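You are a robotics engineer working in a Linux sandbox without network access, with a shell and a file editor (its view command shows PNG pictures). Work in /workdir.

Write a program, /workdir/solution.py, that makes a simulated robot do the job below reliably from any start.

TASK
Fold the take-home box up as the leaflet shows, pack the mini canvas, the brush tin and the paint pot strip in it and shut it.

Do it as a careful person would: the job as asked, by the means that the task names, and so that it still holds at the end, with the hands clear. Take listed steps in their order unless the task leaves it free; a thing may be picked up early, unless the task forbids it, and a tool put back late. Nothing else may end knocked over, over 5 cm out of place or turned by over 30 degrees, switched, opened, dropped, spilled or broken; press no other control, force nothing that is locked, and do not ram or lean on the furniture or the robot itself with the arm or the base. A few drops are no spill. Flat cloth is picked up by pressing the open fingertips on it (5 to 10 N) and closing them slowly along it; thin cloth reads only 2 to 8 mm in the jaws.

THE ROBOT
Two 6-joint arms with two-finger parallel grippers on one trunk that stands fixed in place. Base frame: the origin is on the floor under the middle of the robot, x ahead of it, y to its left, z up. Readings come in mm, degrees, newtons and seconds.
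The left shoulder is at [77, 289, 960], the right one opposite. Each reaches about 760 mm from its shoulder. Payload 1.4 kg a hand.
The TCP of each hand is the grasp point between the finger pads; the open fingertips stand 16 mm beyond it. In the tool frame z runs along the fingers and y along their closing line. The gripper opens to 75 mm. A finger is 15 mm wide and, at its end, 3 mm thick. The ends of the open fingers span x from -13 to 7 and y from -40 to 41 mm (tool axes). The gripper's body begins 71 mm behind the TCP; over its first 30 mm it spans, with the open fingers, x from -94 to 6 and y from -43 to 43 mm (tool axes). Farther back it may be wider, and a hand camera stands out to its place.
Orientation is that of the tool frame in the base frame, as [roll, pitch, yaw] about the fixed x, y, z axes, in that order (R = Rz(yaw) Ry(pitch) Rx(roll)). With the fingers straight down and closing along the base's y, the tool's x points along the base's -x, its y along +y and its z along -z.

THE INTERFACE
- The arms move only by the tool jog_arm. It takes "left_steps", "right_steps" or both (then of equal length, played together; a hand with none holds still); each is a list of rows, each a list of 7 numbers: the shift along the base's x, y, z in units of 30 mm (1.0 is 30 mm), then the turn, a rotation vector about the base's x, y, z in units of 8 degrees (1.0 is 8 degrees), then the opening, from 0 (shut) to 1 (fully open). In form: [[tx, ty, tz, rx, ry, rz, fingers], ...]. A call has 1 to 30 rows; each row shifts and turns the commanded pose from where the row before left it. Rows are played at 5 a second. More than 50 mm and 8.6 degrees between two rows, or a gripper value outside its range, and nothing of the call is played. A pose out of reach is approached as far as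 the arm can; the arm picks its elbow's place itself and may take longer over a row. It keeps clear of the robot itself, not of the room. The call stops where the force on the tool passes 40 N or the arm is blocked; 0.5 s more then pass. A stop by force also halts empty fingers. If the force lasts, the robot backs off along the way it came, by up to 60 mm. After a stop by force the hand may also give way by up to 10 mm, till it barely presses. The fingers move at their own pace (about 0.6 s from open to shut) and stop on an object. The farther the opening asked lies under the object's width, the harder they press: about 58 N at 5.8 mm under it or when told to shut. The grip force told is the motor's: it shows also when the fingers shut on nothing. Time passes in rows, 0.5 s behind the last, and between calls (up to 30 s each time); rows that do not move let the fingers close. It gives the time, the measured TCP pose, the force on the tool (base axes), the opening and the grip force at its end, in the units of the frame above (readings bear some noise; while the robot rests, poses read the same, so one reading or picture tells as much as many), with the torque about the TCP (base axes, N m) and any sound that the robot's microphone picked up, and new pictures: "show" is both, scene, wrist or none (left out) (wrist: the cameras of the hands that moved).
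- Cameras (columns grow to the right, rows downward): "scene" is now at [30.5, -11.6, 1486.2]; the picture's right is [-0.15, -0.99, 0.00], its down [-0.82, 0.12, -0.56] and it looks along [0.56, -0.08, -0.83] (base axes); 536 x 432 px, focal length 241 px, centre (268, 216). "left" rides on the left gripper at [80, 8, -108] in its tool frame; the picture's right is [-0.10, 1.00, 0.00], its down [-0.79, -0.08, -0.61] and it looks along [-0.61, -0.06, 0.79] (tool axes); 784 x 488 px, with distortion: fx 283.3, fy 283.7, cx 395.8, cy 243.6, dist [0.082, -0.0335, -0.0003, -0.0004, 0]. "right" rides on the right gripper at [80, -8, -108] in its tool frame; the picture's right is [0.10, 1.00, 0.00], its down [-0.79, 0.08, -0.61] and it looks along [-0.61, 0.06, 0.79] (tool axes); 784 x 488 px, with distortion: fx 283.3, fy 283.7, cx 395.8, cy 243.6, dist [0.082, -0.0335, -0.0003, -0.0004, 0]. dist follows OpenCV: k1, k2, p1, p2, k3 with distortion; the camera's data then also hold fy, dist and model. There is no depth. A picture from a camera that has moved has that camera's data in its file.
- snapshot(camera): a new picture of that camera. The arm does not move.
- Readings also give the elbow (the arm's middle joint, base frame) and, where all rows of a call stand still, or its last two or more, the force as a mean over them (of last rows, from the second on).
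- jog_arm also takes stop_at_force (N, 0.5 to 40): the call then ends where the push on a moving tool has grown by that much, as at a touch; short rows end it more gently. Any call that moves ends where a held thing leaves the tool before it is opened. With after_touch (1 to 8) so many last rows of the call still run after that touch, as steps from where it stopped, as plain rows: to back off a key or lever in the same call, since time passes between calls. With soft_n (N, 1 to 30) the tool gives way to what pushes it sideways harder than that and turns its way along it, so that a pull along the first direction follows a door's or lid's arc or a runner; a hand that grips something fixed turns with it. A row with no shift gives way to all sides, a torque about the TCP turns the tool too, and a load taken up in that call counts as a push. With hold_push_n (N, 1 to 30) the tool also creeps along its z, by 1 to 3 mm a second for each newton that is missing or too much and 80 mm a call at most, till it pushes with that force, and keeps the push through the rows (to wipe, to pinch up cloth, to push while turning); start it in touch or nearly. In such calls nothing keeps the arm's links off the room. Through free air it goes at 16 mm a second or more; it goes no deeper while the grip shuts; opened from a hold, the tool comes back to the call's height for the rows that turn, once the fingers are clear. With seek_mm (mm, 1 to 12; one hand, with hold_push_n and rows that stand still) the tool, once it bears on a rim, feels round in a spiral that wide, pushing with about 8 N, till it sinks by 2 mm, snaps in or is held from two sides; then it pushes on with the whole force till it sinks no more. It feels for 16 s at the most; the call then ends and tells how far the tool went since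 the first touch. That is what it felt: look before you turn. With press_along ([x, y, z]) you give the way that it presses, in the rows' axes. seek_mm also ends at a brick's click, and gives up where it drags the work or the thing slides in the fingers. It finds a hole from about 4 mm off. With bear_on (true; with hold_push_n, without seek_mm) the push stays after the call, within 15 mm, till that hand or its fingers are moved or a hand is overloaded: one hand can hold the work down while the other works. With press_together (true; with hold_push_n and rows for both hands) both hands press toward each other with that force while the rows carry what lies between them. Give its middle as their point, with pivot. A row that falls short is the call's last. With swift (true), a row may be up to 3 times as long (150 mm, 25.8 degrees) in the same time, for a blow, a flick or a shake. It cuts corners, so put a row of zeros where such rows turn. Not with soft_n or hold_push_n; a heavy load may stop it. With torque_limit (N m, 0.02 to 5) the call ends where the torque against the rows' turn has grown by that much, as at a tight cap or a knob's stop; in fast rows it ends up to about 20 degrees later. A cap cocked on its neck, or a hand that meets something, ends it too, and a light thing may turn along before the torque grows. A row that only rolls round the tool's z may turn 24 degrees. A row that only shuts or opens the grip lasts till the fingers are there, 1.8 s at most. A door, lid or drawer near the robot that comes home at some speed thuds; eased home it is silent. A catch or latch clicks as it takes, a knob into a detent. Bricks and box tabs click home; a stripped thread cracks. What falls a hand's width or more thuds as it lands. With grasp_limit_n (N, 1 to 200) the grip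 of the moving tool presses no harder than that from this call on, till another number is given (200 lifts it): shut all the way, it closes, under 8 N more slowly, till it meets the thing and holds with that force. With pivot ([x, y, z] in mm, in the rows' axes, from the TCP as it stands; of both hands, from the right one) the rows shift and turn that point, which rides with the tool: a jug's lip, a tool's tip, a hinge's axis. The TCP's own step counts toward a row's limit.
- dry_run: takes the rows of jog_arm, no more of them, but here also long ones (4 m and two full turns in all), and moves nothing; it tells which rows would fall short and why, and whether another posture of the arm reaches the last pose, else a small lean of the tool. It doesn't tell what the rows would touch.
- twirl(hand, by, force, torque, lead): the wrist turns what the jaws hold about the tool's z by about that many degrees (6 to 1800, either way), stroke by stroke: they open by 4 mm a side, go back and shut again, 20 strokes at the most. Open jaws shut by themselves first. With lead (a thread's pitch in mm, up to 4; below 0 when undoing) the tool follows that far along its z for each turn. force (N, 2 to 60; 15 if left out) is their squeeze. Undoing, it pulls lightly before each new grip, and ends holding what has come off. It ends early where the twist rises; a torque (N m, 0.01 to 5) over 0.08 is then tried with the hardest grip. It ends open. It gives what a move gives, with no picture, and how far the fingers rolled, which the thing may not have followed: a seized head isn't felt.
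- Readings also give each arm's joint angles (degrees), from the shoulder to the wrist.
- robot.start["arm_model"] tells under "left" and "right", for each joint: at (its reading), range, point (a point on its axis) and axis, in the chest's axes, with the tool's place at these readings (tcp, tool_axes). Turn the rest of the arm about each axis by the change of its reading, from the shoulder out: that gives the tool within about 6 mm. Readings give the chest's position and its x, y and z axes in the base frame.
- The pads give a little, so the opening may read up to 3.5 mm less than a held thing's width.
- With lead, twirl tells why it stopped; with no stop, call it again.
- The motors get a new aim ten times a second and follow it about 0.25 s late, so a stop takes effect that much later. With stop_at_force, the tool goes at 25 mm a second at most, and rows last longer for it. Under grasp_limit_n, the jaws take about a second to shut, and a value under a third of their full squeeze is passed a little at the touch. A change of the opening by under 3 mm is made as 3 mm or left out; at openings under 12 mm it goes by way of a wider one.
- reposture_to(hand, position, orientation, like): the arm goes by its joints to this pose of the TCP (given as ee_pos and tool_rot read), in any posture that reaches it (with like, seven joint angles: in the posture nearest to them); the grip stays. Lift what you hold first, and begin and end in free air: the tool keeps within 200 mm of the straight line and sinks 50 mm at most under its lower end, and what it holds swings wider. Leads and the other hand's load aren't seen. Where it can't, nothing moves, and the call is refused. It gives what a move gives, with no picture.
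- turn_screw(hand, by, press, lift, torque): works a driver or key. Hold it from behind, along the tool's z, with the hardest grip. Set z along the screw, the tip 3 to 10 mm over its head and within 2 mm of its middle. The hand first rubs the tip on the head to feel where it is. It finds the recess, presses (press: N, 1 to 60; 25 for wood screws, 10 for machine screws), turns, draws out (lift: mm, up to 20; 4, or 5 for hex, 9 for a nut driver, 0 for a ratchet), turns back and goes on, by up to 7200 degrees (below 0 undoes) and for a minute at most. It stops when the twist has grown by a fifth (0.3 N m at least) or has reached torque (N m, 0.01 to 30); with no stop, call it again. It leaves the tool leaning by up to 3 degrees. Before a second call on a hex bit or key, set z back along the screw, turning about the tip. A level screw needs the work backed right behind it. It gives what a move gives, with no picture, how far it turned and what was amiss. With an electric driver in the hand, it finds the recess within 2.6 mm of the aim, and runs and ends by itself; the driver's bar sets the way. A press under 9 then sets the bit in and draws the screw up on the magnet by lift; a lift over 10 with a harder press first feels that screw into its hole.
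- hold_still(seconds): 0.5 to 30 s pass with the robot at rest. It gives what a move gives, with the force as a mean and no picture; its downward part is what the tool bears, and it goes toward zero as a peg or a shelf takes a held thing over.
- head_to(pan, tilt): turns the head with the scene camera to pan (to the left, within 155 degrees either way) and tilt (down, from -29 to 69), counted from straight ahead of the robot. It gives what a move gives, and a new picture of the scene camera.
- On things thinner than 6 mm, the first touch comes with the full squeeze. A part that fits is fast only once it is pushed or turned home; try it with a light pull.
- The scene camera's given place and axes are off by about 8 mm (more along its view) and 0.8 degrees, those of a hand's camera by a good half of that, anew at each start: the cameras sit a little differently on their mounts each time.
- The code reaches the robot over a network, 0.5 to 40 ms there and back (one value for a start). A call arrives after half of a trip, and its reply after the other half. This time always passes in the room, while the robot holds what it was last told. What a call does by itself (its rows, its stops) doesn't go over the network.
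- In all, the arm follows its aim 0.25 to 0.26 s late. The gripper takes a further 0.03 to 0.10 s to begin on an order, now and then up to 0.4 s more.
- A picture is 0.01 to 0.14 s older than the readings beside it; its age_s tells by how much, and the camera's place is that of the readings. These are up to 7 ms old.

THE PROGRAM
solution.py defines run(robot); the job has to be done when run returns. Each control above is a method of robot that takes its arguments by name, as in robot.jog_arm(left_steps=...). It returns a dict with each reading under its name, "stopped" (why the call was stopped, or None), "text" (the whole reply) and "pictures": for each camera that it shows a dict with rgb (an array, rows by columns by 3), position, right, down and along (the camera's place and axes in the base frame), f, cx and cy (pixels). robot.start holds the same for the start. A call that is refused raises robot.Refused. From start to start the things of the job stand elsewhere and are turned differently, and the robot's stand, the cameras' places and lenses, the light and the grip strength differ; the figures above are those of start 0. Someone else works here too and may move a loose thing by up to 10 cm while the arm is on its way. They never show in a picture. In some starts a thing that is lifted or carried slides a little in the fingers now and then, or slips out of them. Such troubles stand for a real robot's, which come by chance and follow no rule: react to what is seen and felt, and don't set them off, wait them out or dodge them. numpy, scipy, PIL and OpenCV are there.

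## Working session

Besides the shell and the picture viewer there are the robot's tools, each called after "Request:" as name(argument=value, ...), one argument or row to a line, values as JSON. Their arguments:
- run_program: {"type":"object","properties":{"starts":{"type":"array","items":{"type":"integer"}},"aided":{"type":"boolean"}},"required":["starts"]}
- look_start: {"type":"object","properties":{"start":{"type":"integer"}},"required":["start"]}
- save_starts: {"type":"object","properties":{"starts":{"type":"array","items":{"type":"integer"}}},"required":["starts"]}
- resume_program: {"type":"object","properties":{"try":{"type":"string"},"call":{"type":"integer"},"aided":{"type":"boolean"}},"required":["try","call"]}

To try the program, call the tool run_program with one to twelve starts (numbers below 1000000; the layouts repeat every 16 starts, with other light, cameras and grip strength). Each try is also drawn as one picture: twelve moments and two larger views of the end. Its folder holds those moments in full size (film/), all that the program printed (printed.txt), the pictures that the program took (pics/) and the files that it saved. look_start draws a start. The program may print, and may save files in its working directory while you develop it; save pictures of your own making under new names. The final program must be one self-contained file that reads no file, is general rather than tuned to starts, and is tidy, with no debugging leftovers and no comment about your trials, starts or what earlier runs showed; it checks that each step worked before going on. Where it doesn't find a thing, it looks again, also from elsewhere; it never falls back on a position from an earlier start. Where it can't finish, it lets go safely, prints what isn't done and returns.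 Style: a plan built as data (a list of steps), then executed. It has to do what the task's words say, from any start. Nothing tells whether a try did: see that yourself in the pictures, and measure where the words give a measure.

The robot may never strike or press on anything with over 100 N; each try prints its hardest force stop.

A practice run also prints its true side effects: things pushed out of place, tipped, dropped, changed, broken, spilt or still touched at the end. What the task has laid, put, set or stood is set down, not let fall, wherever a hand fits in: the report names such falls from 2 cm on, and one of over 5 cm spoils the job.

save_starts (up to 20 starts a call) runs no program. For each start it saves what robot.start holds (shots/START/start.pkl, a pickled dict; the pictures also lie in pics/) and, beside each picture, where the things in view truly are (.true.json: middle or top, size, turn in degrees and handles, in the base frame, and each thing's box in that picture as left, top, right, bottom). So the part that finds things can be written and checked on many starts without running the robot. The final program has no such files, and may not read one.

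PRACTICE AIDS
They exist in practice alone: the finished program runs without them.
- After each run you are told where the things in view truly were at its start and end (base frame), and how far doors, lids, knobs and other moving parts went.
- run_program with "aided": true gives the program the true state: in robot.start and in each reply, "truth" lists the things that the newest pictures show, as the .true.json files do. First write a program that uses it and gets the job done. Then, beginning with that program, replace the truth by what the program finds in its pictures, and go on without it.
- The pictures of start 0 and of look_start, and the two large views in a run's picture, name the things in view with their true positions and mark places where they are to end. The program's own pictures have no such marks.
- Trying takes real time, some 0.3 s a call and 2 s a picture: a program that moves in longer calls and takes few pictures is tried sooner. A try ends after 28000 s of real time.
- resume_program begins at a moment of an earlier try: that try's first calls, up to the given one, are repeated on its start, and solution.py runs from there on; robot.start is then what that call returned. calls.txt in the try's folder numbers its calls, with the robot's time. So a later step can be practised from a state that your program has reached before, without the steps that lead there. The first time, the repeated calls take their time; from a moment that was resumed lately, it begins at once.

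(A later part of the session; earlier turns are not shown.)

```bash
cd /workdir/src; wc -l *.py; cat const.py; cat job1.py
```

```text
   348 arm.py
    48 cam.py
    23 const.py
     6 cur.py
    84 devjob.py
     5 head.py
   471 job1.py
   387 job2.py
   147 job3.py
    71 kin.py
    18 lk.py
    26 load.py
   117 mock.py
    77 model.py
    31 plan.py
    19 plan0.py
    16 pz.py
     1 resume.py
   240 see.py
    13 sm.py
    63 spy.py
    13 st.py
    12 stops.py
    16 t1.py
    19 t2.py
    16 t3.py
    76 things.py
  2363 total
WORK_Y, WORK_YAW = -160.0, 182.0
# Where the hands look at the flat blank from: place in its frame, outward tilt, roll.
SIGHTINGS = {
    'right': [((20, 100, 100), 10, 0), ((60, 0, 90), 25, 70), ((20, 30, 90), 15, -70), ((60, 160, 90), -10, 0)],
    'left': [((30, -20, 110), 0, -30), ((20, -70, 100), 15, -90), ((60, -70, 90), 5, 30), ((70, -130, 90), 0, -30)],
}

PACK_Y = -90.0
# Panels that are creased against the table: a point on the hinge, way out from it, width, and places along it for the fingers.
FLAPS = {
    'sideN': ((86.4, 0), (1, 0), 53.3, (0, -55, 55)), 'sideF': ((-86.4, 0), (-1, 0), 53.3, (0, 55)),
    'wingN': ((82.5, 240), (1, 0), 43.5, (0, 30)), 'wingF': ((-82.5, 240), (-1, 0), 43.5, (0, -25)),
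    'flap': ((0, 316), (0, 1), 45.0, (0,)),
}
# Where the box lies for that: its best x, its least x, and how far it keeps in from the table's edge.
STATIONS = {'sideF': (388, 335, 62), 'sideN': (395, 368, 114), 'flap': (388, 350, 62), 'wingF': (388, 335, 62), 'wingN': (405, 385, 114)}
PRESS = 20.0
# Where the things go in the box (x in its frame).
SLOTS = {'brush tin': 13.0, 'mini canvas': -39.0, 'paint pot strip': 53.0}
# Ways to grip a thing, the plainest first: askew to it, pitched along it, rolled, the hand's way round.
GRIPS = sorted(product((0, 15, -15, 30, -30, 45, -45), (0, 8, -8, 15, -15, 22, -22, 30, -30, 37, -37), (0, 8, -8), (0, 180)),
               key=lambda g: 0.7 * abs(g[0]) + abs(g[1]) + 2 * abs(g[2]))
CLOSING = (60, 50, 40, 30, 22, 15, 8, 0, 0, 0, 0)
def sin(deg):
    return np.sin(np.radians(deg))

def cos(deg):
    return np.cos(np.radians(deg))

def lean(deg, toward):
    """The fingers' direction when they are tilted from straight down so as to point that way."""
    return sin(deg) * unit([*toward, 0]) - cos(deg) * Z

def waypoint(tip, R, opening=None, pushes=(), twist=(0, 0, 0)):
    """A waypoint from the place between the fingertips and the (point, force) pairs that the hand is to exert."""
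    p = np.array(tip, float) - R @ TIP
    force = sum((np.array(f, float) for _, f in pushes), np.zeros(3))
    moment = sum((np.cross(at - p, f) for at, f in pushes), np.array(twist, float))
    return p, R, opening, np.r_[force, moment]

class Worker:
    """Keeps track of the box and brings the hands to it."""

    def __init__(self, rig):
        self.rig = rig
        self.box = None
        self.busy, self.held = set(), None
        self.head_error = np.zeros(6)
        self.items, self.views = {}, {}
        self.near = self.back = self.end = None

    def pose(self, *args, **more):
        """A waypoint given in the box's frame."""
        p, R, opening, wrench = waypoint(*args, **more)
        Q = self.box.R
        return self.box.t + Q @ p, Q @ R, opening, np.r_[Q @ wrench[:3], Q @ wrench[3:]]

    def here(self, h):
        arm = self.rig.arm[h]
        return arm.true(arm.goal, 0 * arm.goal)

    def easiest(self, h, plan, choices):
        """The first of the choices whose waypoints the arm reaches with room to spare."""
        slacks = []
        for choice in choices:
            way = plan(choice)
            p, R = way[0][:2]
            slacks.append(self.rig.arm[h].slack([(np.r_[p[:2], max(p[2], TABLE + 95)], R)] + way[::max(1, len(way) // 4)] + way[-1:]))
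            if slacks[-1] > 6:
                break
        if max(slacks) < 3: print('   tight', h, np.argmax(slacks), round(max(slacks)))  # DEV
        return choices[int(np.argmax(slacks))]

    def rise(self, *hands, height=110):
        """Lifts hands straight up; one that is stretched out too far for that goes the rest of the way by its shoulder."""
        for h in hands:
            arm, (p, R) = self.rig.arm[h], self.here(h)
            if p[2] < TABLE + height + 10:
                ups = [(np.r_[p[:2], z], Q) for z in np.linspace(TABLE + height + 16, p[2], 4)[:3] for Q in (R, tool(-Z, R[:, 0]))]
                up = next((up for up in ups if arm.slack([between((p, R), up, s) for s in (0.25, 0.5, 0.75, 1)], arm.goal) > 2), None)
                if up is not None:
                    self.rig.move({h: [up]})
                path = [arm.goal]
                while arm.true(path[-1])[0][2] < TABLE + height + 10:
                    path.append(path[-1] - [0, 2.5, 0, 0, 0, 0])
                if path[1:]:
                    self.rig.play({h: [(q, arm.opening, np.zeros(6)) for q in path[1:]]})

    def send(self, goals, within=25):
        """Takes hands up from the work and through the air to these poses."""
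        goals = {h: g for h, g in goals.items() if np.linalg.norm(self.here(h)[0] - g[0]) > within}
        if goals:
            self.rise(*goals, height=max(110, self.box_height() + 15))
            self.rig.swing(goals)
            self.busy -= set(goals)

    def box_height(self):
        return 0 if self.box is None else max(self.box.point(n, [0, y, 0])[2] for n, y in (('flap', 361), ('flap', 316), ('inner', -203), ('top', -148)))

    def park(self, *hands):
        self.send({h: (np.array([290.0, 400 if h == 'left' else -440, 930]), DOWN, 75) for h in hands})

    def watch(self, *hands):
        goals = {}
        for h in hands:
            x, y = self.box.place[:2]
            p = np.array([min(x - 80, 380), max(y + 230, 40), 960] if h == 'left' else [min(x - 50, 410), y - 70, 975])
            p[2] = max(p[2], TABLE + self.box_height() + 50)
            turns = [tool(lean(k, (0, -1) if h == 'left' else (1, 1)), -X) for k in (0, 8, 16, 24)]
            goals[h] = (p, self.easiest(h, lambda R: [(p, R)], turns), 75)
        self.send(goals)

    def leaning(self, h, at):
        """Fingers down, but pointing outward as far as the distance from the arm's base asks."""
        out = at[:2] - self.rig.arm[h].kin.point[0][:2]
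        return tool(lean(np.interp(np.linalg.norm(out), [180, 270, 410, 670], [-25, 0, 0, 45]), out), [*-out, 0])

    def view(self, name, doubt=None):
        cam = self.rig.picture(name)
        if name == 'scene':
            cam.nudge(self.head_error)
            for arm in self.rig.arm.values():
                arm.hide(cam)
        doubt = doubt or ((0.02, 0.2) if name == 'scene' else (1.2, 4.0) if name in self.busy else (0.8, 3.0))
        self.views[name] = View(cam, np.array([450, -100, TABLE]) if self.box is None else self.box.t, doubt)
        return self.views[name]

    def track(self, views, loose, span):
        """Fits the box to some pictures; loose gives the ranges of the hinges that may have moved."""
        box, loose = Box(*self.box.place, self.box.angle), dict(loose)
        known = ~on_panels([n for name in loose for n in carried(name)])
        box.place += search_place(box, views, known, span, span / 3.5)
        fit = Fit(box, views)
        fit.refine((6, 4), known)
        for chain in (('front', 'inner'), ('back', 'lid')):
            if set(chain) <= set(loose):
                box.angle.update(search_angles(box, views, {name: loose[name] for name in chain}, 7.5))
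                loose.update({name: (box.angle[name] - 10, box.angle[name] + 10) for name in chain})
        for name in HINGES:
            if name in loose:
                fit.loosen(name, *loose[name])
        fit.refine((4, 3))
        for name in HINGES:
            if name not in ('top', 'back') and name not in self.fast() and fit.unexplained(name):
                self.tell(f'unexplained {name} {box.angle[name]:.0f}')
                fit.loosen(name, max(-10, box.angle[name] - 25), min(102, box.angle[name] + 20))
                fit.refine((3,))
        fit.refine((2,))
        box.angle.update(self.fast())
        return fit

    def fast(self):
        """The hinges that the tabs hold, once these have clicked."""
        return dict.fromkeys(('front', 'top', 'inner', 'sideN', 'sideF', 'fearN', 'fearF'), 89.5) if self.rig.clicks >= 2 else {}

    def look(self, *hands, **loose):
        """Finds the box afresh with the head's camera and the hands'; a free hand looks from where it is and from above."""
        self.box.angle.update(self.fast())
        close = [self.view(h) for h in hands if loose and h not in self.busy and self.rig.arm[h].tip()[2] < TABLE + 125]
        for attempt in range(3):
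            self.watch(*[h for h in hands if h not in self.busy])
            views = [self.view(name) for name in (*hands, 'scene')] + close
            for span in (30, 120):
                fit = self.track(deepcopy(views), loose, span)
                if fit.hits.sum() > 70 and np.average(fit.share, weights=fit.hits / (fit.share + 0.01) + 1) > 0.6 - 0.05 * attempt:
                    self.box = fit.box
                    for k, h in enumerate(hands):
                        if fit.share[k] > 0.6 and h not in self.busy:
                            self.rig.arm[h].learn(fit.views[k].cam, fit.camera_spread(k))
                    self.tell('look', fit=fit)
                    return
                self.tell(f'poor {span}', fit=fit)
            hands, close, loose = HANDS, [], {**self.bent_ones(), **loose}
        raise Trouble('the box is not to be seen')

    def glance(self, h, **loose):
        """Takes in a slide of the box with a hand staying where it is; gives the angle of the hinge that may have moved."""
        fit = self.track([self.view(h, (0.5, 1.0)), self.view('scene', (0.1, 2.0))], loose, 30)
        self.tell('glance', fit=fit)
        if fit.hits[0] < 30 or fit.share[0] < 0.5:
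            raise Trouble('the box is not where it was')
        self.box.place = fit.box.place
        self.box.angle.update({name: fit.box.angle[name] for name in loose})
        return next((fit.box.angle[name] for name in loose), None)

    def bent_ones(self):
        return {name: (a - 25, min(a + 20, 135 if name == 'inner' else 102)) for name, a in self.box.angle.items() if a > 8 and name != 'top' and name not in self.fast()}

    def register(self, h, view, rough=False):
        """Learns where a hand truly is from its picture of the box; tells whether the picture showed the box as expected."""
        box = Box(*self.box.place, self.box.angle)
        if rough:
            *shift, turn = search_place(box, [view], True, 60, 12)
            arm = view.cam.pivot - box.t
            view.cam.nudge(np.r_[0, 0, -turn, rot(Z, -turn) @ (arm - [*shift, 0]) - arm])
        fit = Fit(box, [view], (0.1, 0.1, 0.03))
        fit.refine((20, 14, 10, 6, 4, 3, 2) if rough else (8, 6, 4, 3, 2))
        good = fit.hits[0] > 20 and fit.share[0] > 0.55
        self.tell('aim' if good else 'poor aim', h=h, fit=fit)
        if good:
            self.rig.arm[h].learn(view.cam, fit.camera_spread(0))
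        return good or fit.hits[0] < 20 * fit.share[0]

    def approach(self, h, goal, opening=75, clear=70, gap=8, check=True):
        """Brings a hand to rest just over a waypoint, after a look from on high that the box is still there."""
        p, R = goal[:2]
        clear += max(0, max(-(part @ R[2]).min() for part in hand_parts(opening)) - 16)
        arm = self.rig.arm[h]
        here, inward = arm.true(), unit((arm.kin.point[0] - p) * [1, 1, 0])
        if np.linalg.norm(here[0] - p) > 60 or np.linalg.norm(rotvec(R @ here[1].T)) > 35:
            self.rise(h, height=clear)
            overs = [np.r_[p[:2], max(p[2] + gap, TABLE + clear + 16)] + k * inward for k in range(0, 30, 4)]
            self.rig.swing({h: (next((over for over in overs if arm.slack([(over, R)]) > 1), overs[0]), R, opening)})
        if check and not self.register(h, self.view(h, (1.0, 3.0))):
            self.confirm()
        self.busy.add(h)
        self.rig.go(h, p + gap * Z, R, opening, settle=3)

    def confirm(self):
        """Makes sure with the head's camera that nobody has moved the box."""
        fit = self.track([self.view('scene')], {}, 30)
        if fit.hits[0] > 30 and (fit.share[0] < 0.45 or np.linalg.norm(fit.box.t - self.box.t) > 7):
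            raise Trouble('the box has moved')

    def holds(self, h, width):
        """Whether the fingers have shut on something of about this width."""
        return max(0.8, 0.6 * width - 2) < self.rig.arm[h].gap < 1.15 * width + 4

    def lift_off(self, h):
        self.rise(h, height=72)
        self.busy.discard(h)

    def let_go(self, h, opening=44, back=0):
        """Takes the push off a hand, opens it and lifts it clear."""
        p, R = self.here(h)
        opening = min(75, max(opening, self.rig.arm[h].opening))
        self.rig.move({h: [(p, R)] + [(p, R, opening)] * 4 + [(p - back * R[:, 2], R)]}, grasp_limit_n=200)
        self.lift_off(h)

    def free_hands(self):
        for h in sorted(self.busy, reverse=True):
            self.let_go(h, self.rig.arm[h].gap + 15 if self.rig.arm[h].gap > 0.8 else 0)

    def start_over(self):
        """Frees both hands after some trouble and looks how things stand."""
        self.free_hands()
        self.park('left')
        if self.box is not None:
            self.look('right', **self.bent_ones())

    def survey(self):
        """Finds the blank, the things to pack and the free part of the table."""
        self.park(*HANDS)
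        view = self.view('scene', (0.5, 10.0))
        box = find_blank(view)
        if box is None:
            raise Trouble('the blank is not to be seen')
        fit = Fit(box, [view])
        fit.refine((12, 8, 5, 3, 3))
        if fit.share[0] < 0.7:
            raise Trouble('the blank does not look flat')
        self.box, self.head_error = box, self.head_error + fit.moved[-6:]
        self.find_items(view, ITEMS)
        self.near, self.back, self.end = find_table(view, box, self.items)
        self.tell(f'table {self.near} {self.back} {self.end}', fit=fit)

    def find_items(self, view, names):
        for name in names:
            place = find_item(view, name)
            for p in ([330, 150, 990], [420, 300, 960], [330, 0, 990]):
                if place is None:
                    self.send({'left': (np.array(p, float), tool(lean(12, (1, -0.5)), -X), 75)})
                    place = find_item(self.view('left'), name)
            if place is None:
                raise Trouble(f'the {name} is not to be seen')
            self.items[name] = place

    def find_hands(self):
        """Gives each arm's model a first sighting of the blank."""
        self.watch(*HANDS)
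        for h in HANDS:
            if not self.register(h, self.view(h, (4.0, 12.0)), rough=True) or not self.rig.arm[h].seen:
                raise Trouble(f'the {h} hand does not see the blank')

    def calibrate(self, h):
        """Looks at the flat blank from several postures, to learn the arm's errors and where its fingertips are."""
        arm, pictures = self.rig.arm[h], []
        self.park('left' if h == 'right' else 'right')
        for at, tilt, roll in SIGHTINGS[h]:
            p = self.box.t + self.box.R @ at
            R = self.easiest(h, lambda R: [(p, R)], [rot(np.cross(self.leaning(h, p)[:, 0], -Z), -k) @ self.leaning(h, p) @ rot(Z, roll) for k in (tilt, 0, 10)])
            self.rise(h)
            self.rig.swing({h: (p, R, 75)})
            view = self.view(h, (2.5, 8.0))
            self.register(h, view, rough=len(pictures) < 2)
            pictures.append(view.cam.rgb)
        cam = self.rig.picture(h)
        cam.rgb = np.max(pictures, 0)
        mount = find_tips(cam, *arm.true(), arm.gap)
        self.tell(f'mount {mount} was {arm.mount_t}')
        if mount is not None and np.linalg.norm(mount - arm.mount_t) < 16:
            arm.mount_t = mount
            arm.refit()
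            arm.refit()

    def shove(self, paths, opening, press, turning=True, check=True):
        """Presses fingertips on something flat and slides it; paths: hand -> points for its tips."""
        ways = {}
        for h, path in paths.items():
            farthest = max(path, key=lambda p: np.linalg.norm((p - self.rig.arm[h].kin.point[0])[:2]))
            turns = [self.leaning(h, p if turning else farthest) for p in path]
            pulls = [0.45 * unit(b - a + 1e-6) - Z for a, b in zip(path, path[1:])]
            ways[h] = [waypoint(path[0], turns[0], None, [(path[0], -press * k * Z)]) for k in (0, 1)]
            ways[h] += [waypoint(p, R, None, [(p, press * f)]) for p, R, f in zip(path, turns, pulls[:1] + pulls)]
            self.approach(h, ways[h][0], opening, check=check)
        self.rig.move({h: way[:2] for h, way in ways.items()}, speed=5)
        self.rig.move({h: way[2:] for h, way in ways.items()}, speed=12)
        ends = {h: way[-1] for h, way in ways.items()}
        for _ in range(3):
            lags = {h: (paths[h][-1] - self.rig.arm[h].tip()) * [1, 1, 0] for h in paths}
            if max(np.linalg.norm(lag) for lag in lags.values()) < 5:
                break
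            self.tell(f'lag {np.round(list(lags.values()))[:, :2].ravel()}')
            ends = {h: (p + np.clip(lags[h], -15, 15), *rest) for h, (p, *rest) in ends.items()}
            self.rig.move({h: [end] * 2 for h, end in ends.items()}, speed=8)
        self.rig.move({h: [waypoint(self.rig.arm[h].tip(), end[1])] for h, end in ends.items()}, speed=12)
        self.rise(*paths, height=70)
        self.busy -= set(paths)

    def lies_at(self, x, y, least, spare=0):
        """Whether the box lies straight, and no farther off than x nor nearer than the least."""
        return least - spare < self.box.place[0] < x + 12 + spare and (np.abs(self.box.place[1:] - [y, WORK_YAW]) < [16 + spare, 7.5 + spare / 3]).all()

    def station(self, best=400, least=380, margin=100):
        """How far off the box is to lie (on the table, clear of what stands behind, else at the best x), and how near it may."""
        x = max(self.near + margin, min(best, self.back - 180))
        return x, min(x - 11, max(least, self.near + margin - 11))

    def front_place(self):
        """Where the box is to lie while its front is folded: the farther off, the more to the left."""
        x, least = self.station(385, 368, 62)
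        return x, WORK_Y + 22 + 0.8 * max(0, x - 385), least

    def panel_place(self, name):
        """Where the box is to lie while a panel is creased, so that the right arm is neither cramped nor stretched out."""
        x, least = self.station(*STATIONS[name])
        if name.startswith('side'):
            return x, WORK_Y - 2.5 * max(0, self.station(*STATIONS['sideF'])[0] - 395), least
        return x, min(self.front_place()[1], x - 600 if name == 'wingN' else 0), least

    def place(self, x, y, least):
        """Slides the box to a place: with both hands if it has to turn as well, else with the right alone."""
        for _ in range(4):
            if self.lies_at(x, y, least):
                return
            self.free_hands()
            self.park('left')
            start, goal = self.box.place, np.array([x, y, WORK_YAW])
            front = np.array([15, -150 if self.box.angle['front'] < 10 else -35, CARD])
            if abs(start[2] - WORK_YAW) >= 6 and np.linalg.norm((self.box.t + self.box.R @ front - self.rig.arm['left'].kin.point[0])[:2]) < 620:
                boxes = [Box(*p) for p in np.linspace(start, goal, int(max(np.abs(goal - start) / [10, 10, 2])) + 2)]
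                self.shove({h: [b.t + b.R @ at for b in boxes] for h, at in (('right', [0, 160, CARD]), ('left', front))}, 0, 8)
                self.park('left')
            else:
                goal[2] = start[2]
                self.shove({'right': [b.t + b.R @ [0, 20, CARD] for b in (self.box, Box(*goal))]}, 75, 10, turning=False)
            self.box.place = goal
            self.look('right')
        if not self.lies_at(x, y, least, 8):
            raise Trouble('the box does not slide to its place')

    def lay_straight(self):
        self.place(*self.panel_place('sideF'))
        fit = Fit(self.box, [self.view('scene', (0.3, 4.0))])
        fit.refine((4, 3, 2))
        self.head_error = self.head_error + fit.moved[-6:]

class Handler(Worker):
    """Moves the things that are to be packed."""

    def in_tub(self, place):
        return self.box.angle['front'] > 70 and np.abs((np.r_[place[:2], TABLE] - self.box.t) @ self.box.R).max() < 86

    def grasp(self, name, place, grip, opening=None, raised=0.0, press=0.0):
        """A waypoint with the fingers on either side of a thing."""
        skew, pitch, roll, flip = grip
        R = rot(Z, place[2] + skew + flip) @ rot(Y, pitch) @ rot(X, roll) @ DOWN
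        height = CARD * self.in_tub(place) + 5.5 + 5 * abs(sin(pitch)) + ITEMS[name][1] / 2 * abs(sin(roll))
        tip = np.r_[place[:2], TABLE + height + raised] + (11 - height) * np.r_[R[:2, 2], 0]
        return waypoint(tip, R, opening, [(tip, -press * Z)])

    def span(self, name, place, grip):
        """How wide the fingers open for a grip."""
        return ITEMS[name][1] / cos(grip[0]) + 18 * abs(sin(grip[0])) / cos(grip[0]) + (10 if self.in_tub(place) else 22)

    def can_grasp(self, h, name, place, grip):
        """Whether a hand reaches a thing so, without meeting the tub's walls."""
        way, opening = [self.grasp(name, place, grip, raised=z) for z in (70, 0)], self.span(name, place, grip)
        points = (np.vstack([finger_points(opening) + TIP, HAND_HULL]) @ way[1][1].T + way[1][0] - self.box.t) @ self.box.R
        walls = np.abs(points[points[:, 2] < 56, :2] - [0, 3]).max(1) - (87 if self.in_tub(place) else 97)
        clear = (walls < 0).all() if self.in_tub(place) else (walls > 0).all() or self.box.angle['front'] < 70
        return opening <= 75 and clear and self.rig.arm[h].slack(way) > 3

    def find_grip(self, h, name, goals):
        """A grip for a thing and the first of the goals that it can be carried to with that grip, or None."""
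        start, fits = tuple(self.items[name]), cache(lambda place, grip: self.can_grasp(h, name, place, grip))
        for goal, grip in product(goals, GRIPS):
            if fits(start, grip) and fits(tuple(goal), (0, *grip[1:])):
                ends = self.grasp(name, start, grip, raised=68), self.grasp(name, goal, (0, *grip[1:]), raised=68)
                if self.rig.arm[h].slack([between(*ends, s) for s in np.linspace(0, 1, 7)]) > 2:
                    return grip, goal
        return None

    def sight(self, h, name, place, grip):
        """Finds a thing with a hand's camera, near where it is thought to be, or else anywhere."""
        p, R = self.grasp(name, place, grip, raised=70)[:2]
        self.send({h: (p, R, 75)}, within=0)
        found = find_item(self.view(h), name, place, 45 if self.in_tub(place) else 130, CARD * self.in_tub(place))
        self.tell(f'sight {name} {None if found is None else found - place}')
        if found is None:
            self.park(*HANDS)
            self.find_items(self.view('scene'), [name])
        else:
            self.items[name] = found + [0, 0, 180 * np.round((place[2] - found[2]) / 180)]
        return found is not None and (np.abs(self.items[name] - place) < [20, 20, 10]).all()

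    def carry(self, h, name, goals):
        """Picks a thing up and sets it down at the first of the goals that the hand can do; tells whether there was one."""
        for _ in range(4):
            found = self.find_grip(h, name, goals)
            if found is None:
                return False
            self.park(*set(HANDS) - {h})
            if any(self.in_tub(place) for place in (self.items[name], found[1])):
                self.look(h)
            if self.sight(h, name, self.items[name], found[0]):
                break
        else:
            raise Trouble(f'the {name} is not where it seems')
        (grip, goal), start = found, self.items[name]
        held, opening, over = (0, *grip[1:]), self.span(name, start, grip), 68 if self.in_tub(goal) else 26
        self.tell(f'carry {h} {grip} to {np.round(goal)}', item=name)
        self.busy.add(h)
        self.rig.move({h: [self.grasp(name, start, grip, opening, z) for z in (60, 22)]}, settle=1)
        self.rig.move({h: [self.grasp(name, start, grip)]}, speed=8, settle=1)
        self.rig.move({h: [self.grasp(name, start, grip, 0)] * 10}, grasp_limit_n=25)
        self.tell('grip', h)
        way = [self.grasp(name, start, grip, raised=over), self.grasp(name, goal, held, raised=over)]
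        went = self.holds(h, ITEMS[name][1]) and self.rig.move({h: way[:1]}, speed=12) and self.rig.move({h: way[1:]}, speed=20, settle=1)
        if went and self.holds(h, ITEMS[name][1]):
            self.rig.move({h: [self.grasp(name, goal, held, raised=6)]}, speed=10, settle=1)
            self.rig.move({h: [self.grasp(name, goal, held, press=2)] * 3}, speed=4)
            self.tell('down', h)
            self.items[name] = np.array(goal, float)
        self.let_go(h, self.rig.arm[h].gap + 8)
        self.sight(h, name, self.items[name], held)
        self.tell('left it', item=name)
        return True

    def shift(self, name, wish, least_y, facing=None):
        """The left hand takes a thing to a free place near the wished one, if need be pointing it at something."""
        start, base = self.items[name], self.rig.arm['left'].kin.point[0][:2]
        yaw = start[2] if facing is None else np.degrees(np.arctan2(*(wish - facing)[::-1]))
        if not self.carry('left', name, self.free_spots(name, wish, least_y, yaw)):
            top = np.r_[start[:2], TABLE + ITEMS[name][2] + 2]
            self.shove({'left': [top, top + np.r_[80 * unit(base - start[:2]), 0]]}, 0, 6, check=False)
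            self.park('left')
            self.find_items(self.view('scene'), [name])

    def free_spots(self, name, wish, least_y, yaw):
        """Places for a thing on the free part of the table and clear of the other things, the nearest to the wish first."""
        spots = np.mgrid[self.near + 40:self.back - 60:10, least_y:max(self.end - 40, least_y + 90):10].reshape(2, -1).T
        reach = np.linalg.norm(spots - self.rig.arm['left'].kin.point[0][:2], axis=1)
        found = []
        for turn in (0, 25, -25, 50, -50, 90):
            corners = spots[:, None] + outline(name, (0, 0, yaw + turn))
            out = np.maximum([self.near + 22, least_y] - corners, corners - [self.back - 45, self.end - 22]).max((1, 2))
            tight = np.max([30 - apart(corners, outline(other, self.items[other])) for other in set(self.items) - {name}], 0)
            cost = np.linalg.norm(spots - wish, axis=1) + abs(turn) + 2 * np.maximum(0, abs(reach - 350) - 100) + 25 * np.maximum(0, np.maximum(out, tight))
            for _ in range(4):
                k = cost.argmin()
                found += [(cost[k], *spots[k], yaw + turn + flip) for flip in (0, 180)]
                cost[np.linalg.norm(spots - spots[k], axis=1) < 35] = np.inf
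        found.sort()
        return [spot for cost, *spot in found if cost < found[0][0] + 200]

    def in_the_way(self):
        reach = {name: outline(name, place)[:, 1].min() for name, place in self.items.items()}
        return sorted((name for name in reach if reach[name] < self.front_place()[1] + 255), key=lambda name: -self.items[name][1])

    def make_room(self):
        """Takes the things that lie where the front is to be folded farther to the left."""
        for name in self.in_the_way():
            self.shift(name, self.items[name][:2], self.front_place()[1] + 268)
```

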